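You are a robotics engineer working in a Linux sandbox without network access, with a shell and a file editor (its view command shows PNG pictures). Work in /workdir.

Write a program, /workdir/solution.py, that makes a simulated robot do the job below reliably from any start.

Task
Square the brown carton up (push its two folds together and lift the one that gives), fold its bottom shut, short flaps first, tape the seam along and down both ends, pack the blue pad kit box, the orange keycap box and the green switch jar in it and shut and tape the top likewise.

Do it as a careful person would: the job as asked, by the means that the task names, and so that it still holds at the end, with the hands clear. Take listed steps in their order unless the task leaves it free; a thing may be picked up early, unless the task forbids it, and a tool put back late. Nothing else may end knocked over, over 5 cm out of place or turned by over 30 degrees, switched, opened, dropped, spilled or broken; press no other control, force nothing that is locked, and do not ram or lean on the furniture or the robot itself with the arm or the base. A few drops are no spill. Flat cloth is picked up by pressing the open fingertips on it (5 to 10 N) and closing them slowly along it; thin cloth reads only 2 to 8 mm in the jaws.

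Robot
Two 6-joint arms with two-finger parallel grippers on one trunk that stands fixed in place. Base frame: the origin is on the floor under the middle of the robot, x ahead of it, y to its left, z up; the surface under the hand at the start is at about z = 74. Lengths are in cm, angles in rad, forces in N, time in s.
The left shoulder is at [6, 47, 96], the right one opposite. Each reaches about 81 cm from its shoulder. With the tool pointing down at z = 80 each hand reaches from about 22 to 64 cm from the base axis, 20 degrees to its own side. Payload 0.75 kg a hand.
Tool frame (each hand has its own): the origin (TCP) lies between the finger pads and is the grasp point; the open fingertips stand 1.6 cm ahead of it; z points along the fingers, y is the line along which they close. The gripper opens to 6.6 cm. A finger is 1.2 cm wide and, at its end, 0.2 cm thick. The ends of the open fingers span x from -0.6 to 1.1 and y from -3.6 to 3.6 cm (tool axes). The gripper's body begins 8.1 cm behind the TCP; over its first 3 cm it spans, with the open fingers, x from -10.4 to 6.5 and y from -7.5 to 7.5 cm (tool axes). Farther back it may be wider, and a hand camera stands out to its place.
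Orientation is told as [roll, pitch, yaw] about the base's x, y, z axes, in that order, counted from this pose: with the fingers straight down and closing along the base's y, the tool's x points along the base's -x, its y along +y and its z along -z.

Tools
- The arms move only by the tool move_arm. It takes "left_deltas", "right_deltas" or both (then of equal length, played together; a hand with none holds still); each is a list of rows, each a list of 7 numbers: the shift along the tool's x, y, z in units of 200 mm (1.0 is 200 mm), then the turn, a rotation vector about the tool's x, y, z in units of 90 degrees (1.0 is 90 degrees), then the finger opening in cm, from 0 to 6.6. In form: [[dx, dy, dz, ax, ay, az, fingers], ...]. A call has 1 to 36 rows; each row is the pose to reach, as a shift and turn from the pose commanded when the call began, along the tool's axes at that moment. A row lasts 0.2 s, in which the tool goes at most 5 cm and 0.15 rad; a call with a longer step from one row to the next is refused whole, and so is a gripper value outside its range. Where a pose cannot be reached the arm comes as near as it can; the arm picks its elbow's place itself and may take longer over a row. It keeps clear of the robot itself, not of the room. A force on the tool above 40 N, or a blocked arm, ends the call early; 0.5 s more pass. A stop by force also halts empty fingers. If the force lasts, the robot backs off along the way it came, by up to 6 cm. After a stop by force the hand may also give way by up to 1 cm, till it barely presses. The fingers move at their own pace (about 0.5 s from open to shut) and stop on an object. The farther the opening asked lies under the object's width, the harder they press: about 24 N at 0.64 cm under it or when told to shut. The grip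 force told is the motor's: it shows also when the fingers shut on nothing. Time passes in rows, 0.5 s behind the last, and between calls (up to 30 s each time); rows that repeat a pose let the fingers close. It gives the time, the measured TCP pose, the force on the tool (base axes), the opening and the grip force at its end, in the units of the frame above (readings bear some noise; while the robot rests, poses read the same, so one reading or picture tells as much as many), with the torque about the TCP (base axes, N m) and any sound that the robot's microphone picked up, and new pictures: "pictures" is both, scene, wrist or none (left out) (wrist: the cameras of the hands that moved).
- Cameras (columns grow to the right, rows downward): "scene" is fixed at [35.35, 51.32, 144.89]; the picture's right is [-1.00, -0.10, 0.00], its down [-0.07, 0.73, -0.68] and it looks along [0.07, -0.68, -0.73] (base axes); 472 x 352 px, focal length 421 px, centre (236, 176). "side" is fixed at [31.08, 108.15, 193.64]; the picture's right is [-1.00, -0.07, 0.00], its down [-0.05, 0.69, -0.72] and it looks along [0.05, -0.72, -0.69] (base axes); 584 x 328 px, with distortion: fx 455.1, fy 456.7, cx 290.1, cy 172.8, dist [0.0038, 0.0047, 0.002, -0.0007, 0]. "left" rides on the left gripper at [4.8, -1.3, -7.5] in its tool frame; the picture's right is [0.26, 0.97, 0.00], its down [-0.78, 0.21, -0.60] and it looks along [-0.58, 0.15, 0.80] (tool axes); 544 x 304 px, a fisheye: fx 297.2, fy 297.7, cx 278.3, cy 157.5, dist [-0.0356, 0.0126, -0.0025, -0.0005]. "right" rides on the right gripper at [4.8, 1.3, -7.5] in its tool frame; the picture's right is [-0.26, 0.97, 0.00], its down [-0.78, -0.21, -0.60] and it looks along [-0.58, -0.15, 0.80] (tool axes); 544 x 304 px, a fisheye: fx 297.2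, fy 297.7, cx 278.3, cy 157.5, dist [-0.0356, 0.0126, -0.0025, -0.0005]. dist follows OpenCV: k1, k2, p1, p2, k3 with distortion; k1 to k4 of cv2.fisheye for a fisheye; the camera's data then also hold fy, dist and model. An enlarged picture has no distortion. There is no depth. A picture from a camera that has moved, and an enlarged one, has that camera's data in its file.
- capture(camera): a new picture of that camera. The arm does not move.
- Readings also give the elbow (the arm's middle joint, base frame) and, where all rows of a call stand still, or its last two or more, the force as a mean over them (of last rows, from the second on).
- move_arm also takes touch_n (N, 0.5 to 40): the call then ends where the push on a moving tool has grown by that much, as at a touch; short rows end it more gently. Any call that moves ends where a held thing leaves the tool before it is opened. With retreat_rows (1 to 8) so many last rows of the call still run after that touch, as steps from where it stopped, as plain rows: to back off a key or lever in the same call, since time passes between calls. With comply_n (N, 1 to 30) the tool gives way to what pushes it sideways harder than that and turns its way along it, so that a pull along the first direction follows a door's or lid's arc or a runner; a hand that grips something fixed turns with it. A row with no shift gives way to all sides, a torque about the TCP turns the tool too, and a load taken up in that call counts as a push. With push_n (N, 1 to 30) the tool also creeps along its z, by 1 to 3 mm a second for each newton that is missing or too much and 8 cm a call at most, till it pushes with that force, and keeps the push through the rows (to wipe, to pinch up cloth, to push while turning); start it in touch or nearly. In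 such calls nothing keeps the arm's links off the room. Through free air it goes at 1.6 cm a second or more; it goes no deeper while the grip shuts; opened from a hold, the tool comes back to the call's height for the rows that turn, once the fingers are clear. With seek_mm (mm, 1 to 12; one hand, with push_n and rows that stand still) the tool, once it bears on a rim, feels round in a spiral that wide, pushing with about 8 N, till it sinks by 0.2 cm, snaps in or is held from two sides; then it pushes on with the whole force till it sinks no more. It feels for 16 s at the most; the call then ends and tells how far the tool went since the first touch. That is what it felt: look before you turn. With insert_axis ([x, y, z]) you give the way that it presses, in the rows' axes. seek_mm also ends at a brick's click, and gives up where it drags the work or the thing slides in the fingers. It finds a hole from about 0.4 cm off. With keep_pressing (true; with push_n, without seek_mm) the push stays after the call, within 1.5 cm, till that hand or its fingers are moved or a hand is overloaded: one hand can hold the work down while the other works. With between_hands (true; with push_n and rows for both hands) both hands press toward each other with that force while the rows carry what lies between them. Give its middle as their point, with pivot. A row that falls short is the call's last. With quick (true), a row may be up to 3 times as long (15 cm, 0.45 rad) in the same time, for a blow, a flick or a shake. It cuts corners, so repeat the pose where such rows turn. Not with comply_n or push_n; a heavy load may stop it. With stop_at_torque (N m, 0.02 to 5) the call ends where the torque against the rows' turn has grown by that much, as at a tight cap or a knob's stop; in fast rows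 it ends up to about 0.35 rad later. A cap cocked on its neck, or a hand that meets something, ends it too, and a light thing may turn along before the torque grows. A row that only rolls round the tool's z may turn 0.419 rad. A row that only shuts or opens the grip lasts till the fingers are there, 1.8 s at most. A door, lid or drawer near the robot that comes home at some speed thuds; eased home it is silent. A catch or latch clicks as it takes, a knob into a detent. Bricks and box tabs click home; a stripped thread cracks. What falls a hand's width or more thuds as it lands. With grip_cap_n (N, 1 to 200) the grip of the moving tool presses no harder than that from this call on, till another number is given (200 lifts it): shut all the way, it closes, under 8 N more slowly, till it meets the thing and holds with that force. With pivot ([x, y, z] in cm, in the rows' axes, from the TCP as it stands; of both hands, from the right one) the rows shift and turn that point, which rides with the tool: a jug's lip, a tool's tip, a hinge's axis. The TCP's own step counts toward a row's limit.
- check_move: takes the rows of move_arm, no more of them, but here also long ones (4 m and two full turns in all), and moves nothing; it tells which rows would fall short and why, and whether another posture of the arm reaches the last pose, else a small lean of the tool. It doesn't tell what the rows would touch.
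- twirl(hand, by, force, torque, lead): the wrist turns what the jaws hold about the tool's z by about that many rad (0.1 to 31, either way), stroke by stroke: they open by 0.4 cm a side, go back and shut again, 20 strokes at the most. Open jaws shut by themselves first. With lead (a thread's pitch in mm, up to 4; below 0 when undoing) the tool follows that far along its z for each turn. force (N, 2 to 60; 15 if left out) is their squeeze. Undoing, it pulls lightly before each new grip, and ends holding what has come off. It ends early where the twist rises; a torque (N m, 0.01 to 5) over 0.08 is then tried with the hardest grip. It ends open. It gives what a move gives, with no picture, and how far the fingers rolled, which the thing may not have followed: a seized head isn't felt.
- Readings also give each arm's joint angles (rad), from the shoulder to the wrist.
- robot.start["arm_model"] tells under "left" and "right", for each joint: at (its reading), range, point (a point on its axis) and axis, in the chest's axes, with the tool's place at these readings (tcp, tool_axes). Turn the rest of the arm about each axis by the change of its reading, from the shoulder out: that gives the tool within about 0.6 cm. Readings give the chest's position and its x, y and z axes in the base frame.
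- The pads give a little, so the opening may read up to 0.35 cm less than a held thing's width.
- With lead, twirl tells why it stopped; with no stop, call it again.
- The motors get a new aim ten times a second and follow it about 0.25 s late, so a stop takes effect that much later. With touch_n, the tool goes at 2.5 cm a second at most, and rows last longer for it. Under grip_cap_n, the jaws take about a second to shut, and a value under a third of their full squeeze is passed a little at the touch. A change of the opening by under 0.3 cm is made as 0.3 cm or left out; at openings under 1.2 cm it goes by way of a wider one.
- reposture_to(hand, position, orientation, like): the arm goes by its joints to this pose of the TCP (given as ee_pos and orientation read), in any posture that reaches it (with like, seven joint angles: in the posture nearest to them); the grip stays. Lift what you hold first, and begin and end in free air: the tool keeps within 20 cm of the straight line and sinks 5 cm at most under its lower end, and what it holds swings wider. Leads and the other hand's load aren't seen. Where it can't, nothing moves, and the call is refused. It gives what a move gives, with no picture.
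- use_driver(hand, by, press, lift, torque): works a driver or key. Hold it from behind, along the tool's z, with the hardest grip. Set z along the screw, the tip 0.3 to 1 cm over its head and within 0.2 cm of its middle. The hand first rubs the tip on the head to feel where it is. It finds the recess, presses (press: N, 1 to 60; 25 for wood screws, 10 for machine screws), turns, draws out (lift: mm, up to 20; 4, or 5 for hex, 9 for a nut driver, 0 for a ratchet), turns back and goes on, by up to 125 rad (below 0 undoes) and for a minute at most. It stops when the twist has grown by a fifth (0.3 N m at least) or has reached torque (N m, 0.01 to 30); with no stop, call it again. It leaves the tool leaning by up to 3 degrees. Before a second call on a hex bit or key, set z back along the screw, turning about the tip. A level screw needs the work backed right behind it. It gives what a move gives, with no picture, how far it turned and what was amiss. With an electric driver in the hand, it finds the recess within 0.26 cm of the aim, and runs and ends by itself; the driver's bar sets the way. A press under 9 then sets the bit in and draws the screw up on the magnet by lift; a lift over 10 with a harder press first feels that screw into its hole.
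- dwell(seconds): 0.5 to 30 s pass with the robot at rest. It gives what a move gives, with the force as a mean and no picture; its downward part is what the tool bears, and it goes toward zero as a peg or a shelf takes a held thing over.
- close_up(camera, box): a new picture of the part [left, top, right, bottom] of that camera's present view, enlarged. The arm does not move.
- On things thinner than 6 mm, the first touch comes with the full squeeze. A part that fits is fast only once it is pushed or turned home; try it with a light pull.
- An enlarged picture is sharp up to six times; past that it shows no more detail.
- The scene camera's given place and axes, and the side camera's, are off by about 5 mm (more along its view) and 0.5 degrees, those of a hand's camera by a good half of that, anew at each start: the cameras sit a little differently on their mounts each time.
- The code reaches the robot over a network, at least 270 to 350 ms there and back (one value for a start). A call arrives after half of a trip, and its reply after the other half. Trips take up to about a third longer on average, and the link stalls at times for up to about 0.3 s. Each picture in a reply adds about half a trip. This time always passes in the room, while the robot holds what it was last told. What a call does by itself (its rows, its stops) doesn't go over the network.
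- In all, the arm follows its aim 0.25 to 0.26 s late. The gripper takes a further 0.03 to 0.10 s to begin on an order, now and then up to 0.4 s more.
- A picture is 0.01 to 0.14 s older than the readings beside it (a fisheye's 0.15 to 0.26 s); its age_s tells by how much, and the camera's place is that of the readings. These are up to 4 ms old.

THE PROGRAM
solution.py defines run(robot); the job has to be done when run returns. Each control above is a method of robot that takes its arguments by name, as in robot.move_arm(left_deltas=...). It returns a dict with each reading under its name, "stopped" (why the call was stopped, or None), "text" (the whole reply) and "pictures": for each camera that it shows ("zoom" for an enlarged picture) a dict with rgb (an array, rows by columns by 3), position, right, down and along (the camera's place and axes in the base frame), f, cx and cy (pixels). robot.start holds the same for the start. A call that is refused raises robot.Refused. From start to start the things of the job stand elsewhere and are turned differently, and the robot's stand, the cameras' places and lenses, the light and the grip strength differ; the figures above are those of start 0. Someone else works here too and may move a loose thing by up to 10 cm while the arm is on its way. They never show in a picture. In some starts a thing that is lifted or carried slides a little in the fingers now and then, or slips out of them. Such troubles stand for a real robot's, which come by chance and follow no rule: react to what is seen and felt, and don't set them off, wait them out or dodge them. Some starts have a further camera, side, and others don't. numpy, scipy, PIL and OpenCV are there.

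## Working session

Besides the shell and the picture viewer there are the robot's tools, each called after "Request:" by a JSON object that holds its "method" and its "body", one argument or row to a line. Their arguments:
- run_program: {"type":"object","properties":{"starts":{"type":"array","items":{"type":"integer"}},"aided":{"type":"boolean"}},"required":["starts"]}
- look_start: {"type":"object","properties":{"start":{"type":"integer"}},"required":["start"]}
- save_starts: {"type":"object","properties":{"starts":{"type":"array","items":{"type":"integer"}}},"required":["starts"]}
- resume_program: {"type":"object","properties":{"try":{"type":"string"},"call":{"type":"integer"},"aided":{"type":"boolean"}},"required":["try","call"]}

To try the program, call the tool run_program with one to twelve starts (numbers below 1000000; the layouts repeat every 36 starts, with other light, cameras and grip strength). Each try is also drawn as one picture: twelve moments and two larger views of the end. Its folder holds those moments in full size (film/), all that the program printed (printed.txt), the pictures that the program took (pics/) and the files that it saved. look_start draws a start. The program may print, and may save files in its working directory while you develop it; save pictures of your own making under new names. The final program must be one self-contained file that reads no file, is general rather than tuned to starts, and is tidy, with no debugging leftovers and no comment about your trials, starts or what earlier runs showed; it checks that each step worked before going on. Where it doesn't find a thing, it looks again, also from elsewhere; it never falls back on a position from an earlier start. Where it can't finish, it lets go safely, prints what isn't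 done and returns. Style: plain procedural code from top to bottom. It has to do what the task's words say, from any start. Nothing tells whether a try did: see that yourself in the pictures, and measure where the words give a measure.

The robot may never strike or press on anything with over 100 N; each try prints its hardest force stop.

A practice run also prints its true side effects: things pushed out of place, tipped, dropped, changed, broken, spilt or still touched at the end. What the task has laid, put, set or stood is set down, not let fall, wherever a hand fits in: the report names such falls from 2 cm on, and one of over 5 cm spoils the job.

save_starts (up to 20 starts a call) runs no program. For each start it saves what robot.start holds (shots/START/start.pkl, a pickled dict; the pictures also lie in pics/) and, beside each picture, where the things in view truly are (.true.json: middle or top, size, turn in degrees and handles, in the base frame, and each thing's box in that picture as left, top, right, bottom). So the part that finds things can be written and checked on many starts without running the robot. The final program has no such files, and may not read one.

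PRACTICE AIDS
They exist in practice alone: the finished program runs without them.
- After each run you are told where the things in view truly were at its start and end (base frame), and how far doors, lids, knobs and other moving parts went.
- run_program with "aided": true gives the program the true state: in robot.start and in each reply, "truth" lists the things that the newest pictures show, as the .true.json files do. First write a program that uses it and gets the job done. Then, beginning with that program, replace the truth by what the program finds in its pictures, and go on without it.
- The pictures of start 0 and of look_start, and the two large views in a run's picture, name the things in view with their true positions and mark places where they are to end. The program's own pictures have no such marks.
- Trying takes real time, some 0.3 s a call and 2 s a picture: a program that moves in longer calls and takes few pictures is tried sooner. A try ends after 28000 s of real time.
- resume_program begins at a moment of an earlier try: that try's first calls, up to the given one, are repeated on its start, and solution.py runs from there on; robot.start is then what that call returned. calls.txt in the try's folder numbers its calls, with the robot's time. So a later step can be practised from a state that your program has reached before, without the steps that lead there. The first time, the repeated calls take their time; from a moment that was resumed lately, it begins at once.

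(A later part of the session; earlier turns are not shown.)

```bash
cd /workdir && cat src/b_vision.py src/b_find.py
```

```text
# ---------------------------------------------------------------- pictures

BLUR = 0.5
FINGER = np.array([(x, y, z) for z, xs, ys in ((1.8, (-0.4, 1.2), (-0.25, 0.5)), (-5.4, (-2.9, 3.4), (0.3, 3.6))) for x in xs for y in ys])


def ramp(x, zero, one):
    return np.clip((x - zero) / (one - zero), 0, 1)


def project(view, points):
    local = (points - view['place']) @ view['axes']
    return view['centre'] + view['f'] * local[..., :2] / np.maximum(local[..., 2:], 0.5)


def on_plane(view, pixels, z):
    rays = np.concatenate([(pixels - view['centre']) / view['f'], np.ones_like(pixels[..., :1])], -1) @ view['axes'].T
    return view['place'] + rays * (z - view['place'][2]) / np.minimum(rays[..., 2:], -0.02)


def sample(image, pixels):
    if not pixels.size:
        return np.zeros(pixels.shape[:-1] + image.shape[2:])
    flat = np.clip(pixels, -9, 9999).reshape(-1, 2).astype(np.float32)
    rows = np.resize(flat, (len(flat) // 1000 + 1, 1000, 2))
    values = cv2.remap(image, rows, None, cv2.INTER_LINEAR).reshape(-1, *image.shape[2:])
    return values[:len(flat)].reshape(*pixels.shape[:-1], *image.shape[2:])


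def cover(view, parts, scale=1.0):
    """The mask of these convex parts in the view."""
    mask = np.zeros(np.round(np.array(view['seen'].shape) * scale).astype(int), np.uint8)
    for part in parts:
        cv2.fillConvexPoly(mask, cv2.convexHull(np.round(16 * (scale * (project(view, part) + 0.5) - 0.5)).astype(np.int32)), 1, shift=4)
    return mask


def grain(view, parts):
    """The size of a pixel on these parts."""
    return np.linalg.norm(np.vstack(parts).mean(0) - view['place']) / view['f']


def blobs(shows):
    mask = cv2.morphologyEx((shows > 0.5).astype(np.uint8), cv2.MORPH_CLOSE, np.ones((5, 5)))
    return cv2.findContours(mask, cv2.RETR_EXTERNAL, cv2.CHAIN_APPROX_SIMPLE)[0]


def solid(shows):
    """A colour's map with the print inside its patches filled in."""
    shows = shows.astype(np.float32)
    for blob in blobs(shows):
        cv2.fillConvexPoly(shows, cv2.convexHull(blob), 1)
    return shows


def make_view(name, reply):
    """A picture without distortion, its camera, and for each colour a map of where it shows."""
    picture = reply['pictures'][name]
    rgb, f, centre = picture['rgb'].astype(np.float32), picture['f'], vec(picture['cx'], picture['cy']) - 0.5
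    seen = np.ones(rgb.shape[:2], np.float32)
    view = dict(name=name, place=vec(*picture['position']), axes=np.column_stack([picture[k] for k in ('right', 'down', 'along')]), f=f)
    if picture.get('model') == 'fisheye':
        lens = np.array([[f, 0, centre[0]], [0, picture['fy'], centre[1]], [0, 0, 1]])
        centre = vec(360, 200)
        maps = cv2.fisheye.initUndistortRectifyMap(lens, vec(*picture['dist']), np.eye(3), np.array([[f, 0, 360], [0, f, 200], [0, 0, 1.0]]), (720, 400), cv2.CV_32FC1)
        rgb, seen = cv2.remap(rgb, *maps, cv2.INTER_CUBIC, borderMode=cv2.BORDER_REPLICATE).clip(0, 255), cv2.remap(seen, *maps, cv2.INTER_NEAREST)
    view.update(centre=centre, seen=seen, pivot=view['place'], tool=view['axes'], error=S['error'][name], doubt=S['doubt'][name])
    if name in HANDS:
        p, r = reading(reply, name)
        view.update(pivot=p, tool=r)
        seen[cover(view, [p + ((FINGER + (0, reply[name + '_opening'] / 2, 0)) * (1, side, 1)) @ r.T for side in (-1, 1)]) > 0] = 0
    logs = np.log(cv2.GaussianBlur(rgb, (0, 0), 0.8) + 4)
    light, a, b = logs.mean(2), logs[..., 0] - logs[..., 1], logs[..., 1] - logs[..., 2]
    grey = (seen > 0) & (light > 4.7) & (np.hypot(a, b - 0.05) < 0.18) & (rgb.max(2) < 252)
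    if grey.sum() > S['white'].get(name, (0,))[0]:
        S['white'][name] = (grey.sum(), np.median(a[grey]), np.median(b[grey]), np.median(light[grey]))
    _, a0, b0, light0 = S['white'].get(name, (0, 0, 0.05, 5.3))
    a, b, light = a - a0, b - b0, light - light0
    dark = cv2.morphologyEx(((light < -1.05) & (abs(cv2.blur(a, (3, 3))) < 0.13)).astype(np.uint8), cv2.MORPH_OPEN, np.ones((3, 3)))
    red, amber = ramp(a - b, 0.2, 0.4) * ramp(a, 0.3, 0.45), ramp(a, 0.26, 0.34) * ramp(b - a, 0.1, 0.2) * ramp(b, 0.45, 0.6)
    view.update(rgb=cv2.GaussianBlur(rgb, (0, 0), 0.6), light=light, a=a, b=b, clear=seen * (1 - dark), red=red, gun=np.maximum(red, amber),
                tape=np.maximum(ramp(light, -0.8, -1.2), ramp(a, 0.36, 0.48)), any=np.ones_like(a),
                brown=ramp(a, 0.09, 0.18) * ramp(b, 0.1, 0.22) * ramp(a, 0.52, 0.42) * (1 - dark),
                orange=solid(seen * ramp(a, 0.22, 0.32) * ramp(1.2 * a - b, -0.04, 0.03) * ramp(b - 0.45 * a, 0, 0.06)),
                blue=solid(seen * ramp(a, -0.12, -0.26) * ramp(b, 0.02, -0.08)), green=ramp(a, -0.15, -0.3) * ramp(b, 0.1, 0.25))
    return view


def corrected(view, error):
    """The view with its camera turned about the hand, or itself, and shifted."""
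    m = view['tool'] @ Rot.from_rotvec(np.radians(error[:3])).as_matrix() @ view['tool'].T
    return view | dict(axes=m @ view['axes'], place=view['pivot'] + m @ (view['place'] - view['pivot']) + error[3:])


# ---------------------------------------------------------------- fitting a model's edges to pictures

def block(origin, *sides):
    return origin + np.array([(i, j, k) for i in (0, 1) for j in (0, 1) for k in (0, 1)]) @ np.array(sides)


def drum(centre, axis, radius):
    ring = axes(axis, vec(0.6, 0.5, 0.62)) @ np.array([way(a) for a in range(0, 360, 18)]).T
    return np.vstack([centre + radius * ring.T + side * axis / 2 for side in (-1, 1)])


def hidden(view, points, parts, owner=-1):
    """Which points lie behind a part other than their own."""
    rays, behind = points - view['place'], False
    for k, part in enumerate(parts):
        planes = ConvexHull(part).equations
        slope, room = rays @ planes[:, :3].T, -planes[:, :3] @ view['place'] - planes[:, 3]
        reach = room / np.where(abs(slope) < 1e-9, 1e-9, slope)
        enter, leave = np.where(slope < 0, reach, 0).max(-1), np.where(slope >= 0, reach, 9).min(-1)
        behind |= (owner != k) & (enter < leave) & (enter < 1 - 0.1 / np.linalg.norm(rays, axis=-1))
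    return behind


def contours(view, parts, spacing=5):
    """Points on the parts' visible contours: as blends of two corners, with their outward normal, and whether they are on the whole's outline."""
    corners, starts = np.vstack(parts), np.cumsum([0] + [len(part) for part in parts])
    pixels, sides = project(view, corners), []
    for k in range(len(parts)):
        hull = starts[k] + cv2.convexHull(pixels[starts[k]:starts[k + 1]].astype(np.float32), returnPoints=False).ravel()
        sides += [(i, j, k) for i, j in zip(hull, np.roll(hull, -1))]
    sides = np.array(sides)
    spans = pixels[sides[:, 1]] - pixels[sides[:, 0]]
    counts = np.minimum(np.linalg.norm(spans, axis=1) / spacing + 0.6, 60).astype(int)
    side = np.repeat(np.arange(len(sides)), counts)
    t = ((np.arange(len(side)) - (np.cumsum(counts) - counts)[side] + 0.5) / counts[side])[:, None]
    ends, owner, normal = sides[side, :2], sides[side, 2], spans[side, ::-1] * (1, -1) / np.linalg.norm(spans[side], axis=1, keepdims=True)
    spots = corners[ends[:, 0]] * (1 - t) + corners[ends[:, 1]] * t
    points = project(view, spots)
    keep = (sample(view['clear'], points) > 0.9) & ~hidden(view, spots, parts, owner)
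    mask = cover(view, parts)
    outer = sample(mask, points + 2.5 * normal) + sample(mask, points + 5 * normal) == 0
    return dict(ends=ends[keep], t=t[keep], owner=owner[keep], normal=normal[keep], outer=outer[keep], pixels=points[keep])


def match_edges(view, points, colours, reach):
    """For each contour point the best edge along its normal: how far off it is and how sure."""
    steps = np.arange(-reach - 3, reach + 4)
    lines = points['pixels'][:, None] + steps[:, None] * points['normal'][:, None]
    rgb, clear, own = sample(view['rgb'], lines), sample(view['clear'], lines), np.zeros(lines.shape[:2])
    for colour in set(colours):
        mine = np.array(colours)[points['owner']] == colour
        own[mine] = sample(view[colour], lines[mine])
    change = np.linalg.norm(rgb[:, 4:-2] - rgb[:, 2:-4], axis=2)
    sharp = ramp(change / (rgb.mean((1, 2))[:, None] + 30), 0.04, 0.3)
    peak = (change >= np.roll(change, 1, 1)) & (change >= np.roll(change, -1, 1))
    fitting = np.where((points['outer'] & (np.array(colours)[points['owner']] != 'any'))[:, None], ramp(own[:, :-6] - own[:, 6:], 0.1, 0.7), 0.6 * own[:, :-6] * own[:, 6:])
    sure = sharp * peak * fitting * clear[:, :-6] * clear[:, 6:]
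    sure[:, [0, -1]] = 0
    n, best = np.arange(len(sure)), np.argmax(sure * np.exp(-0.7 * (steps[3:-3] / reach) ** 2), axis=1).clip(1, 2 * reach - 1)
    before, top, after = (change[n, best + k] for k in (-1, 0, 1))
    return steps[3:-3][best] + BLUR + ((after - before) / (4 * top - 2 * before - 2 * after + 1e-6)).clip(-0.5, 0.5), sure[n, best]


def best_shift(view, parts, colour, reach):
    """The shift in the picture, by up to reach cm, at which the parts best cover a patch of this colour; and how well they do."""
    inside = cover(view, parts, 0.25).astype(np.float32)
    rim = cv2.dilate(inside, np.ones((7, 7))) - inside
    x, y, w, h = cv2.boundingRect((inside + rim).astype(np.uint8))
    if not w:
        return np.zeros(2), 0.0
    shows = cv2.resize((2 * view[colour] - 1) * view['clear'], inside.shape[::-1], interpolation=cv2.INTER_AREA)
    n = int(reach / grain(view, parts) / 4)
    scores = cv2.matchTemplate(np.pad(shows, n)[y:y + h + 2 * n, x:x + w + 2 * n], (inside - 0.7 * rim)[y:y + h, x:x + w], cv2.TM_CCORR)
    spot = np.unravel_index(scores.argmax(), scores.shape)
    return 4.0 * (vec(*spot[::-1]) - n), scores.max() * (4 * grain(view, parts)) ** 2


def solve(views, model, state, prior, spread, targets):
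    """Least squares over the model's values and each camera's error, so that the contour points come onto their targets."""
    free, n = np.flatnonzero(spread > 0), len(state) - 6 * len(views)

    def residuals(x):
        state[free] = x
        corners, out = np.vstack(model(state[:n])), [(x - prior[free]) / spread[free]]
        for k, (view, (points, goal, weight)) in enumerate(zip(views, targets)):
            moved = corners[points['ends'][:, 0]] * (1 - points['t']) + corners[points['ends'][:, 1]] * points['t']
            miss = np.sum((project(corrected(view, state[n + 6 * k:n + 6 * k + 6]), moved) - goal) * points['normal'], 1)
            out.append(miss * weight)
        return np.concatenate(out)

    state[free] = least_squares(residuals, state[free], x_scale=spread[free], max_nfev=3).x


def fit(views, model, colours, guess, spread, search=0, errors=None, capture=2.0):
    """Moves the model until its contours lie on the pictures' edges. Gives its values, the share of its outline that was found, and the cameras' errors."""
    n = len(guess)
    prior = np.concatenate([guess] + [view['error'] for view in views])
    spread = np.concatenate([spread] + [view['doubt'] for view in views])
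    state = prior.copy() if errors is None else np.concatenate([guess, np.ravel(errors)])
    widest = min(capture / min(grain(view, model(guess)) for view in views), 48)
    for reach in [0] * bool(search) + [r for r in (48, 34, 22, 14, 9, 6) if r < 1.2 * widest] + [4, 3]:
        parts, targets, found, total = model(state[:n]), [], 0, 1e-6
        for view, error in zip(views, state[n:].reshape(-1, 6)):
            view = corrected(view, error)
            points = contours(view, parts)
            if reach:
                off, sure = match_edges(view, points, colours, reach)
                goal, weight = points['pixels'] + off[:, None] * points['normal'], np.sqrt(sure / (1 + (2.5 * off / reach) ** 2)) / (0.6 * reach)
                hits = (sure > 0.2) * (abs(off) < max(1.6, 0.15 / grain(view, parts)))
                found, total = found + np.sum(hits * points['outer']), total + np.sum(points['outer'])
            else:
                shift, score = best_shift(view, parts, colours[0], search)
                goal, weight = points['pixels'] + shift, points['outer'] * (score > 0) / 20
            targets.append((points, goal, weight))
        solve(views, model, state, prior, spread, targets)
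    return state[:n], found / total, state[n:].reshape(-1, 6)


# ---------------------------------------------------------------- the carton

def carton_parts(c, u, w, angle, flaps):
    """Walls and flaps of the carton about its middle; the flaps at its +w end, short ones first, have these angles, those at the other end the last one."""
    n = np.cross(w, u)
    slant = WIDTH * (cos(angle) * u + sin(angle) * n)
    a = c - (LENGTH * u + slant) / 2
    sides = [(a + slant, -slant), (a + LENGTH * u, slant), (a + LENGTH * u + slant, -LENGTH * u), (a, LENGTH * u)]
    walls, upper, lower = [], [], []
    for k, (start, side) in enumerate(sides):
        out, half = unit(np.cross(side, w)), WALL / 2 - BOARD * (k < 2)
        walls.append(block(start - half * w, side, 2 * half * w, BOARD * out))
        start, side = start + 0.3 * (k < 2) * unit(side), side - 0.6 * (k < 2) * unit(side)
        for parts, end, bend in ((upper, w, flaps[k]), (lower, -w, flaps[4])):
            parts.append(block(start + half * end, side, (FLAP - 0.1 * (k < 2)) * (cos(bend) * end - sin(bend) * out), BOARD * (cos(bend) * out + sin(bend) * end)))
    return walls + upper + lower


def lying(x):
    """The tube on its front wall: that wall's middle, its direction, and the angle at the left fold."""
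    u = way(x[2])
    return carton_parts(at(x, TABLE + BOARD) + WIDTH / 2 * (cos(x[3]) * u + sin(x[3]) * UP), u, np.cross(u, UP), x[3], np.zeros(5))


def standing(x):
    """The carton on end: middle, seam direction, shear, angles of the near, far, left and right flap, and of those below."""
    rise = FLAP if x[8] < 45 else BOARD
    return carton_parts(at(x, TABLE + rise + WALL / 2), way(x[2]), UP, x[3], x[4:])


# ---------------------------------------------------------------- finding things

DOUBT = {'scene': vec(0.3, 0.3, 0.3, 0.3, 0.3, 0.3), 'left': vec(2.5, 2.5, 2.5, 0.4, 0.4, 0.4), 'right': vec(2.5, 2.5, 2.5, 0.4, 0.4, 0.4)}
BROWN = ['brown'] * 12


def calibrated(view):
    return corrected(view, view['error'])


def edginess(view, parts, colours):
    """How much of the parts' contours lies on edges of the picture."""
    off, sure = match_edges(view, contours(view, parts), colours, 4)
    return 10 * grain(view, parts) * np.sum(sure * np.exp(-(off / 2.5) ** 2) - 0.12)


def agreement(views, parts, colours):
    """How well the parts explain the pictures: by the area of their colour that they cover and by their edges."""
    return sum(np.sum(((2 * v[colours[0]] - 1) * v['clear'])[cover(v, parts) > 0]) * grain(v, parts) ** 2 + edginess(v, parts, colours) for v in views)


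def locate(views, model, colours, guesses, spread, search, tries=2):
    """Fits the model from the most promising guesses; gives the best fit."""
    def promise(x):
        parts = model(x)
        return sum(best_shift(calibrated(v), parts, colours[0], search)[1] for v in views)

    fits = [fit(views, model, colours, x, spread, search) for x in sorted(guesses, key=promise, reverse=True)[:tries]]
    return max(fits, key=lambda f: agreement(list(map(corrected, views, f[2])), model(f[0]), colours))


def learn(views, errors):
    """Keeps what a good fit has shown of the errors of the hands' cameras."""
    for view, error in zip(views, errors):
        name = view['name']
        if name in HANDS:
            known = S['doubt'][name][0] < 2
            S['error'][name] = (S['error'][name] + (0.3 if known else 1) * (error - S['error'][name])) * vec(1, 1, 1, 0, 0, 0)
            S['doubt'][name] = vec(1.3, 1.3, 1.3, 0.4, 0.4, 0.4)


def see_tube(views, c, yaws, angles, search):
    guesses = [np.r_[c[:2], yaw, angle] for yaw in yaws for angle in angles]
    return locate(views, lying, BROWN, guesses, vec(8, 8, 12, 25), search)


def flap_angle(views, x, k):
    """The angle at which flap k best explains the pictures: by its free edge, by its outline, and by being bright where it faces up."""
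    angles = np.arange(-60, 140 if k < 6 else 96, 3.0)
    others = [part for i, part in enumerate(standing(x)) if i != k and not (k > 5 and i in (4, 5) and x[i] > 60)]
    flaps = np.array([standing(np.r_[x[:k], angle, x[k + 1:]])[k] for angle in angles])[:, :, None, None]
    hinge, side, length, thick = flaps[:, 0], *(flaps[:, i] - flaps[:, 0] for i in (4, 2, 1))
    grid = hinge + thick / 2 + np.linspace(0.06, 0.94, 12)[:, None, None] * side + vec(0.15, 0.35, 0.55, 0.75, 0.9, 1)[:, None] * length
    score = np.zeros(len(angles))
    for view in views:
        pixels, rays = project(view, grid), grid - view['place']
        seen = (sample(view['clear'], pixels) > 0.9) & ~hidden(view, grid, others)
        facing = np.sum(thick * rays, -1) / np.linalg.norm(rays, axis=-1) / BOARD
        brown, lit = sample(view['brown'], pixels), ramp(sample(view['light'], pixels), -0.75, -0.45)
        shade = abs(lit - ramp(-np.sign(facing) * thick[..., 2] / BOARD, 0.1, 0.45))
        face = np.where(sample(cover(view, others), pixels), 0.4 * (brown - 1), 2 * brown - 1) - 0.6 * shade * brown
        across = (pixels[:, -1, -1] - pixels[:, 0, -1])[:, None, None, ::-1] * (1, -1)
        line = np.log(sample(view['rgb'], pixels[:, :, -1:] + across / np.linalg.norm(across, axis=-1, keepdims=True) * np.arange(-3, 4)[:, None]) + 8)
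        step = np.linalg.norm(line[:, :, 2:] - line[:, :, :-2], axis=-1) * vec(0.6, 0.9, 1, 0.9, 0.6)
        score += np.sum((face * seen * abs(facing))[..., :-1], (1, 2)) * 0.4 + np.sum((ramp(step.max(-1), 0.04, 0.3) - 0.35) * seen[..., -1], 1)
    return angles[score.argmax()]


def see_standing(views, c, f, flaps, below, search):
    guesses = [np.r_[c[:2], heading(f) + yaw, 90 + shear, flaps, below] for yaw in range(-21, 22, 7) for shear in (0, -9)]
    x, share, errors = locate(views, standing, BROWN, guesses, vec(5, 5, 10, 5, 4, 4, 4, 4, 0), search, 1)
    for _ in range(3):
        before = x.copy()
        for k in (6, 7, 4, 5):
            x[k] = flap_angle(list(map(corrected, views, errors)), x, k)
        changed = abs(x - before).max() > 8
        x, share, errors = fit(views, standing, BROWN, x, vec(5, 5, 10, 5, 2, 2, 2, 2, 0), 0, errors, 2 * (changed or share < 0.6))
        if not changed:
            break
    return x, share, errors


def patches(view, colour, z, smallest, largest):
    """The places, at this height, of the patches of a colour whose area lies between these bounds."""
    view = calibrated(view)
    outlines = [on_plane(view, blob[:, 0].astype(float), z)[:, :2].astype(np.float32) for blob in blobs(view[colour] * view['seen'])]
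    spots = [vec(*cv2.minAreaRect(c)[0]) for c in outlines if smallest < cv2.contourArea(c) < largest]
    return [p for p in spots if 15 < p[0] < 75 and abs(p[1]) < 75]


def filled(views, parts, colour):
    """How much of the parts is in sight, in square cm, and the share of it that has their colour."""
    weights = [cover(v, parts) * v['clear'] * grain(v, parts) ** 2 for v in views]
    area = sum(w.sum() for w in weights)
    return area, sum((w * v[colour]).sum() for w, v in zip(weights, views)) / (area + 1e-6)


def item_model(size):
    length, width, height = size
    if length == width:
        return lambda x: [drum(at(x, TABLE + height - LID / 2), LID * UP, width / 2)]
    return lambda x: [block(at(x, TABLE) - (length * way(x[2]) + width * way(x[2] + 90)) / 2, length * way(x[2]), width * way(x[2] + 90), height * UP)]


def see_item(view, name, spots, yaws, sizes, search):
    """The best fit of a thing near one of these spots: its place, direction and size as it lies; None if there is no good one."""
    colour, fits = name.split()[0], []
    for size in sizes:
        model, boxy = item_model(size), size[0] > size[1]
        for p in spots:
            guesses = [np.r_[p[:2], yaw] for yaw in (yaws if boxy else [0])]
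            x, share, errors = locate([view], model, [colour], guesses, vec(20, 20, 20 * boxy), search, 1)
            seen = [corrected(view, errors[0])]
            area, full = filled(seen, model(x), colour)
            log('     item', name[:4], size, x, round(share, 2), round(area), round(full, 2), round(agreement(seen, model(x), [colour]))) if DEV.get('v') else None  #dev
            if share > 0.5 and full > 0.55 and area > 0.3 * size[0] * size[1]:
                fits.append((share * area * full, at(x, TABLE), way(x[2]), size))
    return max(fits, key=lambda f: f[0])[1:] if fits else None


def spot_item(view, name):
    length, width, height = ITEMS[name]
    spots = patches(view, name.split()[0], TABLE + height * 0.8, 0.3 * length * width, 3 * length * width)
    sizes = [(length, width, height)] + [(length, height, width)] * (length > width)
    return see_item(view, name, spots, range(0, 180, 15), sizes, 2)


def lying_gun(x):
    """The tape gun's handle and the upper face of its roll."""
    r = turn(UP, x[2])
    face = at(x, TABLE + 5.2) + r @ GUN_ROLL
    return [block(at(x, TABLE + 1.2) + r @ vec(-15.3, -2.75, 0), *(r * vec(12.7, 2.05, 3.3)).T), drum(face, 0.1 * UP, 5.45), drum(face + 0.1 * UP, 0.1 * UP, 3.9)]


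def see_gun(view, guesses, search):
    x, share, errors = locate([view], lying_gun, ['gun'] * 3, guesses, vec(20, 20, 20), search)
    area, full = filled([corrected(view, errors[0])], lying_gun(x)[:1], 'red')
    log('     gun', x, round(share, 2), round(area), round(full, 2)) if DEV.get('v') else None  #dev
    return (at(x, TABLE), way(x[2])) if share > 0.4 and full > 0.7 and area > 12 else None


def spot_gun(view):
    spots = patches(view, 'red', TABLE + 5, 15, 120)
    guesses = [np.r_[p, yaw] for p in spots for yaw in range(-90, 91, 10)]
    return see_gun(view, guesses, 9) if guesses else None


LID = 1.0


def bare_table(views):
    """A map, two cells to the cm, of where some view shows nothing but the table's top for a cm around."""
    cells = np.stack(np.meshgrid(np.arange(200) / 2, np.arange(300) / 2 - 75, TABLE, indexing='ij'), -1)[:, :, 0]
    bare = np.zeros((200, 300), np.uint8)
    for view in map(calibrated, views):
        rough = cv2.morphologyEx(view['light'], cv2.MORPH_GRADIENT, np.ones((3, 3)))
        plain = view['seen'] * (np.hypot(view['a'], view['b']) < 0.11) * (view['light'] > -0.65) * (rough < 0.12)
        bare |= cv2.erode((sample(cv2.erode(plain.astype(np.float32), np.ones((2, 2))), project(view, cells)) > 0.9).astype(np.uint8), np.ones((3, 3)))
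    return cv2.morphologyEx(bare, cv2.MORPH_OPEN, np.ones((3, 3)))


def table_edge(bare):
    return np.median(np.argmax(np.r_[bare[24:80, 70:220], np.ones((1, 150))], 0)) / 2 + 11


def held_gun(roller, r):
    """The roller, the run of tape up to the roll, the roll and the side plate."""
    def slab(corners, z0, z1):
        return roller + np.array([vec(x, y, z) - GUN_ROLLER for x, y in corners for z in (z0, z1)]) @ r.T

    return [drum(roller, 4.9 * r[:, 2], 1.1), slab([(13.9, -6.1), (14, -6), (2.9, -4.5), (2.8, -4.4)], -2.4, 2.4),
            drum(roller + r @ (GUN_ROLL - GUN_ROLLER), 4.8 * r[:, 2], 5.45),
            slab([(-3.8, -3.1), (-3.8, 2.5), (6.7, 2.5), (14.4, -4.7), (14, -5.6)], -2.85, -2.55),
            drum(roller + r @ (GUN_ROLL - GUN_ROLLER), 4.95 * r[:, 2], 3.9), slab([(x, y) for x in (-15.3, -2.6) for y in (-2.75, -0.7)], -1.65, 1.65)]


def onto_seam(view, c, f, top):
    """The view from just above the shut carton, corrected by the carton's edges and by its seam, bare or taped."""
    l, middle = np.cross(UP, f), at(c, top)
    box = [block(middle - LENGTH / 2 * f - 7.85 * l, LENGTH * f, 15.7 * l, -WALL * UP)]
    view = corrected(view, fit([view | dict(doubt=vec(2.5, 2.5, 2.5, 0.3, 0.3, 0.2))], lambda x: box, BROWN, np.zeros(1), np.zeros(1))[2][0])
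    near, far, a = np.meshgrid(np.arange(-2.5, 2.5, 0.05), np.arange(-2.5, 2.5, 0.1), np.arange(-10, 10, 0.4))
    line = middle + a[..., None] * f + (near + (far - near) * (a + 10) / 20)[..., None] * l
    groove = ramp(cv2.morphologyEx(view['light'], cv2.MORPH_BLACKHAT, np.ones((13, 13))), 0.04, 0.6) * view['seen']
    score = sample(groove, project(view, line))
    for side in (-l, l):
        inner, outer = (project(view, line + k * side) for k in (2.25, 2.55))
        score += 0.5 * ramp(sample(view['b'], inner) - sample(view['b'], outer), 0.04, 0.3) * sample(view['clear'], inner) * sample(view['clear'], outer)
    best = np.unravel_index(score.sum(2).argmax(), score.shape[:2])
    m = turn(UP, -np.degrees((far[best][0] - near[best][0]) / 20))
    return view | dict(place=middle + m @ (view['place'] - middle - (near[best][0] + far[best][0]) / 2 * l), axes=m @ view['axes'],
                       error=np.zeros(6), doubt=np.zeros(6), clear=view['seen'])


def swung(roller, r, f, x):
    """The held gun's roller and axes after a shift and after turns about the grip, sideways and along the seam."""
    l, grip = np.cross(UP, f), roller + r @ (GUN_GRIP - GUN_ROLLER)
    m = turn(f, x[3]) @ turn(l, x[4])
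    return grip + m @ (roller - grip) + x[0] * f + x[1] * l + x[2] * UP, m @ r


def see_from_side(view, carton, roller, r, f):
    """Where the held gun is, by a view of its side and of the carton."""
    view = corrected(view, fit([view], lambda x: carton, BROWN, np.zeros(1), np.zeros(1), 3)[2][0])
    view.update(error=np.zeros(6), doubt=np.zeros(6), clear=view['seen'])

    def model(x):
        return held_gun(*swung(roller, r, f, x))

    def reds(x):
        return model(x)[4:]

    x = fit([view], reds, ['red'] * 2, vec(0, 0, 0, 0, 0), vec(2, 0, 2, 0, 0), 3, None, 0)[0] if 0 else np.zeros(5)
    colours = ['any'] * 4 + ['red'] * 2
    guesses = [vec(a, 0, h, 0, lean) for a in (-1, -0.5, 0, 0.5, 1) for h in (-0.8, -0.4, 0, 0.4, 0.8) for lean in (-3, -1.5, 0, 1.5, 3)]
    x = max(guesses, key=lambda x: edginess(view, model(x), colours))
    x, share, _ = fit([view], model, colours, x, vec(0.7, 0.7, 0.7, 3, 2), 0, None, 0.8)
    return swung(roller, r, f, x), share


def see_from_front(view, roller, r, f, swings):
    """Where the held gun is, by a view along the seam; it may have swung sideways in the fingers by these angles."""
    def model(x):
        return held_gun(*swung(roller, r, f, x))[:4]

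    colours = ['tape'] * 4
    x = max((vec(0, 0, h, swing, 0) for swing in swings for h in (-0.5, 0, 0.5)), key=lambda x: agreement([view], model(x), colours))
    x, share, _ = fit([view], model, colours, x, vec(0.4, 1, 0.6, 3, 1.5), 0, None, 0.9)
    return swung(roller, r, f, x), share
```

```bash
cd /workdir && cat vt.py t15.py t9.py dry.py lg.sh dm.py; ls runs | tail -14; ls runs/065_start106/data
```

```text
# offline vision test helpers
import sys,glob,pickle,time,os
from dm import montage
src=''.join(open(f'/workdir/src/{p}.py').read() for p in ('a_motion','b_vision','b_find','c_job') if os.path.exists(f'/workdir/src/{p}.py'))
exec(compile(src,'lib','exec'))
np.set_printoptions(precision=1,suppress=True,linewidth=200)
_t=open('/workdir/src/b_truth.py').read()
import re
for fn in ('box_truth','shear','flap_truth'): exec(re.search(r'def %s\(.*?\n\n\n'%fn,_t,re.S).group(0))
def runs(pat='06[45]_*'): return sorted(glob.glob('/workdir/runs/'+pat))
def files(run,pat): return sorted(glob.glob(f'{run}/data/*_{pat}.pkl'),key=lambda f:int(f.split('/')[-1].split('_')[0]))
def reply_of(d):
    r={'pictures':d['pics']}
    for h in HANDS:
        p,R=d['pose'][h]; r[h+'_ee_pos']=p; r[h+'_orientation']=Rot.from_matrix(R@DOWN_AXES).as_euler('xyz'); r[h+'_opening']=d['opening'][h]
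    return r
def load(f,cams=None):
    d=pickle.load(open(f,'rb')); r=reply_of(d); S['reply']=r; S['mount']=d['mount']; S.setdefault('T',{}).update(d['truth'])
    d['views']=[make_view(c,r) for c in d['pics'] if not cams or c in cams]; d['tag']=f.split('/')[3][-3:]+' '+f.split('/')[-1][:-4]
    return d
def fresh(run):
    S.clear(); S.update(white={},T={},error={k:np.zeros(6) for k in DOUBT},doubt=dict(DOUBT))
    for f in files(run,'survey?'): load(f)
def draw(view,parts,colours=None,bg=None,crop=True):
    im=(view['rgb'] if bg is None else np.dstack([view[bg]*255]*3)).astype(np.uint8).copy(); im[view['clear']<.5]=(im[view['clear']<.5]*.5+np.array([0,0,70])).astype(np.uint8)
    im=cv2.resize(im,None,fx=2,fy=2); P=contours(view,parts); off,sure=match_edges(view,P,colours or ['brown']*len(parts),3)
    for p,o,s,k in zip(P['pixels'],P['outer'],sure,off): cv2.circle(im,tuple(np.round(p*2+.5).astype(int)),2,((0,255,0) if o else (0,200,255)) if s>.2 and abs(k)<1.6 else ((255,0,0) if o else (255,0,255)),-1)
    if crop and len(P['pixels']):
        m=((P['pixels'].min(0)+P['pixels'].max(0))).astype(int); h=max(int(np.ptp(P['pixels'],axis=0).max())+30,60)
        im=cv2.resize(cv2.getRectSubPix(im,(2*h,2*h),tuple(m.astype(float))),(400,400),interpolation=cv2.INTER_AREA)
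    return im
def true_carton(d):
    T=d['truth']; c,u,n,w=box_truth(T); th=shear(T)
    if abs(w[2])<.5: return lying,np.r_[(c-7.5*cos(th)*u)[:2],heading(u),th]
    f=way(-14+wrap(heading(u)+14,180)); sh=th if np.cross(u,n)[2]>0 else 180-th
    return standing,np.r_[c[:2],heading(f),sh,flap_truth(T,f),0 if w[2]<0 else 90]
def true_gun(d,f):
    g=d['truth'].get('red tape gun'); l=np.cross(UP,f); F=np.column_stack([f,l,UP]); e=F.T@(vec(*g['handles'][0])-vec(*g['centre']))
    le=np.degrees(np.arctan2(-e[0],e[2]))-10.6; side=np.degrees(np.arcsin(e[1]/9.35))
    return vec(*g['centre']),F@turn((1,0,0),-side)@turn((0,1,0),-le)@np.array([[0,1,0],[0,0,-1],[-1,0,0.]]),le,side
def calib(run):
    fresh(run); d=load(files(run,'tube')[0]); m,tr=true_carton(d); x,sh,E=fit(d['views'],m,BROWN,tr,vec(8,8,12,10),4); learn(d['views'],E)
from vt import *
from multiprocessing import Pool
def work(run):
    calib(run); out=[]
    for f in files(run,'held_'+sys.argv[1]):
        d=load(f)
        try: m,tr=true_carton(d); ff=way(tr[2]); p,R,le,side=true_gun(d,ff)
        except Exception: continue
        top=TABLE+(18.15 if tr[8]<45 else 10.9); l=np.cross(UP,ff); F=np.array([ff,l,UP]); c=at(tr,top)
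        off=.3*ff+.5*l; t=time.time(); hp,hr=d['pose']['right']; ro,g=d['gun']; F2=F
        if 'side' in d['name']:
            tr2=tr.copy(); tr2[:2]+=off[:2]
            (q,Q),sh=see_from_side(d['views'][0],standing(tr2),*swung(hp+hr@ro+off,hr@g,ff,vec(0,0,-.5,-8,0)),ff)
        else:
            v=onto_seam(d['views'][0],c+off,turn(UP,1)@ff,top); F2=F@turn(UP,-1)
            (q,Q),sh=see_from_front(v,hp+hr@ro+off,hr@g,ff,np.arange(-17,7,1.0))
        tru=F@(p+R@GUN_ROLLER-c); est=F2@(q-c-off); s2=np.degrees(np.arcsin((F2@Q[:,2])[2])); l2=np.degrees(np.arcsin((F2@Q[:,0])[0]))
        out.append((d['name'],np.r_[est-tru,s2-side,l2-le,sh],f"{run[14:17]}_{d['tag']} true {tru} side {side:.1f} err {est-tru} {s2-side:.1f} {l2-le:.1f} share {sh:.2f} {time.time()-t:.1f}s"))
    return out
with Pool(2) as p: R=sum(p.map(work,runs('06[45]_*')),[])
for n,e,s in R:
    if abs(e[1])>.65 or abs(e[3])>3.5 or 'side' in n: print(s)
for k in ('side','hover','wall','on','mid'):
    E=np.array([e for n,e,s in R if n.endswith(k)])
    if len(E): print(k,len(E),np.median(E,0).round(2).tolist(),E.std(0).round(2).tolist())
from vt import *
R=pickle.load(open('/tmp/standing.pkl','rb'))
np.set_printoptions(precision=2)
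for r in R:
    if 'taped' not in r['f'] or r['sh']<.6: continue
    S.update(white=r['white'],error=r['error'],doubt=r['doubt']); d=load(r['f']); k=int(r['f'].split('/')[-1][:2])
    V=d['views']+load(glob.glob(r['f'].rsplit('/',1)[0]+'/%02d_far*'%(k-1))[0])['views']
    x,sh,E=fit(V,standing,BROWN,r['x'],vec(2,2,3,2,0,0,0,0,0),3); V=list(map(corrected,V,E)); P=standing(x)
    f=way(x[2]); l=np.cross(UP,f); top=max(p[:,2].max() for p in P); c=at(x,top)
    print(d['tag'],round(sh,2))
    for name,pts in (('top',[c+a*f for a in np.arange(-10,10.1,2)]),('far',[c+11.4*f-h*UP for h in range(1,8)]),('near',[c-11.4*f-h*UP for h in range(1,8)])):
        for i,v in enumerate(V):
            g=np.array(pts)[:,None]+vec(-5,-4.5,-4,-1.6,-1.2,-.8,.8,1.2,1.6,4,4.5,5)[:,None]*l
            px=project(v,g); ok=(sample(v['clear'],px)>.9)&~hidden(v,g,P); t=sample(cv2.blur(v['a']+v['b'],(3,3)),px)
            con=np.minimum(t[:,3:6].mean(1),t[:,6:9].mean(1))-np.r_['1',t[:,:3],t[:,9:]].mean(1)
            if ok.all(1).any() and (name!='top' or i<2): print('  ',name,i,' '.join('%3d'%(100*a) if o else '  .' for a,o in zip(con,ok.all(1))))
import sys,os,json,glob; sys.path.insert(0,'/workdir'); os.chdir('/tmp')
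import solution as M
from solution import *
DEV['log']=sys.stdout
n=int(sys.argv[1]) if len(sys.argv)>1 else 6
T={t['name']:t for f in glob.glob(f'/workdir/shots/{n}/pics/*.true.json') for t in json.load(open(f))['things']}
class Fake:
    Refused=Exception
    start=pickle.load(open(f'/workdir/shots/{n}/start.pkl','rb'))
    def __getattr__(s,name):
        def f(**k):
            r=dict(S['reply']); r['stopped']=None; r['text']=''; r['truth']=[]
            for h in S['aim']:
                p,R=S['aim'][h]; r[h+'_ee_pos']=list(p); r[h+'_orientation']=list(Rot.from_matrix(R@DOWN_AXES.T).as_euler('xyz'))
            return r
        return f
for k in ('st','zoom','shot','gun_note','bear_down','sight_gun'): setattr(M,k,lambda *a,**k:True)
M.note=lambda n,*a: None
ST={}
l0=M.lead
def lead(h,p,r):
    ST.setdefault(h,[]).append(np.r_[joints(h,p,r),stretch(h,p,r)]); return l0(h,p,r)
M.lead=lead
def mark(n):
    print('--',n,*[f"| {h[0]} d{a[:,6].max():.1f} q3 {abs(a[:,3]).max():.2f} q4 {a[:,4].min():.2f}..{a[:,4].max():.2f} q5 {abs(a[:,5]).max():.2f}" for h,a in ((h,np.array(v)) for h,v in sorted(ST.items()))]); ST.clear()
M.mark=mark
M.holding=lambda n:True
M.flap_note=lambda *a:None
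M.find_item=lambda n,*a:S['items'][n]
M.things=lambda *a:{}
M.need=lambda *a:None
M.flaps=lambda *a:[95]
M.box_truth=lambda T:[UP]*4
t=T['brown carton']; flat=[at(t['centre'],74),way(t['yaw'])]
M.snap=lambda *a:{}
M.dump=lambda *a:None
M.find_flat=lambda c:(M.look_at(c+vec(0,-5,0),3),tuple(flat))[1]
d0=M.drag
def drag(c,u,g,a): d0(c,u,g,a); flat[:]=g,way(-90)
M.drag=drag
TH=[2,2,2,38,90,90,90]
M.find_tube=lambda c:(M.look_at(c+vec(0,-5,0),3),(*flat,TH.pop(0)))[1]
S['T']=T
S['edge']=EDGES[n]
M.find_standing=lambda c,f,top,n:(M.look_at(c,top-79),(c+OFF.pop() if n=='open' else c,f,vec(90,90,*([-33,-33] if n!='longs' else [52,52])) if n in('shorts','longs') else vec(90,90,90,90) if n=='taped' else np.zeros(4)))[1]
OFF=[0,vec(2,2,0)]*2
g=T.get('red tape gun') or dict(centre=[t['centre'][0]+2,t['centre'][1]-37,0],yaw=-10)
M.find_gun=lambda:(at(g['centre'],74),way(g['yaw']))
if __name__=='__main__': M.run(Fake())
#!/bin/bash
# usage: lg.sh RUN [from-pattern] [grep -v pattern]
cd /workdir; for d in runs/$1*; do echo "#### $d"; sed -n "/${2:-.}/,\$p" $d/log.txt | grep -vE "${3:-^aside|took|^flat}" | sed -E "s/(ba|fr|le|ri)[BT]=-?[01] //g; s/ +/ /g; s/\[ /[/g" | cut -c1-170; done
# dm.py cols scale cams pattern... : montage of dump pictures -> v/m.png
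import sys,glob,pickle,cv2,numpy as np
def montage(tiles,cols,sc,out='/workdir/v/m.png'):
    W=max(t.shape[1] for t,_ in tiles); H=max(t.shape[0] for t,_ in tiles); W,H=int(W*sc),int(H*sc)
    M=np.zeros((H*((len(tiles)+cols-1)//cols),W*cols,3),np.uint8)
    for i,(t,n) in enumerate(tiles):
        t=cv2.resize(t,None,fx=sc,fy=sc,interpolation=cv2.INTER_AREA if sc<1 else cv2.INTER_LINEAR)[:H,:W]; y,x=i//cols*H,i%cols*W
        M[y:y+t.shape[0],x:x+t.shape[1]]=t; cv2.putText(M,n,(x+3,y+12),0,.42,(0,255,255),1)
    cv2.imwrite(out,M[...,::-1])
if __name__=='__main__':
    T=[]
    for pat in sys.argv[4:]:
        for f in sorted(glob.glob('/workdir/runs/'+pat)):
            d=pickle.load(open(f,'rb'))
            T+=[(d['pics'][c]['rgb'],f.split('/')[3][-3:]+' '+f.split('/')[-1][:-4]+' '+c) for c in sys.argv[3].split(',') if c in d['pics']]
    montage(T,int(sys.argv[1]),float(sys.argv[2]))
062_start109
063_start100
064_start100
064_start101
064_start103
064_start108
064_start109
064_start127
065_start100
065_start104
065_start105
065_start106
065_start110
065_start127
01_tube.pkl
02_survey1.pkl
03_survey2.pkl
04_item_blue_None.pkl
05_item_blue_8.pkl
06_item_blue_3.4.pkl
07_look_blue.pkl
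08_item_orange_None.pkl
09_item_orange_8.pkl
10_item_orange_3.4.pkl
11_look_orange.pkl
12_item_green_None.pkl
13_item_green_8.pkl
14_item_green_3.4.pkl
15_look_green.pkl
16_tube.pkl
17_tube.pkl
18_tube.pkl
19_tube.pkl
20_tube.pkl
21_tube.pkl
22_open_bottom.pkl
23_shorts_bottom.pkl
24_shorts_bottom.pkl
25_longs_bottom.pkl
26_gun_high.pkl
27_gun_10.pkl
28_gun_4.pkl
29_gun_up.pkl
30_held_side.pkl
31_held_hover.pkl
32_held_hover.pkl
33_held_wall.pkl
34_held_on.pkl
35_held_mid.pkl
36_far_wall.pkl
37_taped_bottom.pkl
38_open_top.pkl
39_spread_top.pkl
40_look_blue.pkl
41_item_blue_None.pkl
42_item_blue_8.pkl
43_item_blue_3.4.pkl
44_packed_blue.pkl
45_spread_top.pkl
46_look_orange.pkl
47_item_orange_None.pkl
48_item_orange_8.pkl
49_item_orange_3.4.pkl
50_packed_orange.pkl
51_spread_top.pkl
52_look_green.pkl
53_item_green_None.pkl
54_item_green_8.pkl
55_item_green_3.4.pkl
56_packed_green.pkl
57_spread_top.pkl
58_shorts_top.pkl
59_longs_top.pkl
60_gun_high.pkl
61_gun_10.pkl
62_gun_4.pkl
63_gun_up.pkl
64_held_side.pkl
65_held_hover.pkl
66_held_hover.pkl
67_held_wall.pkl
68_held_on.pkl
69_held_mid.pkl
70_far_wall.pkl
```

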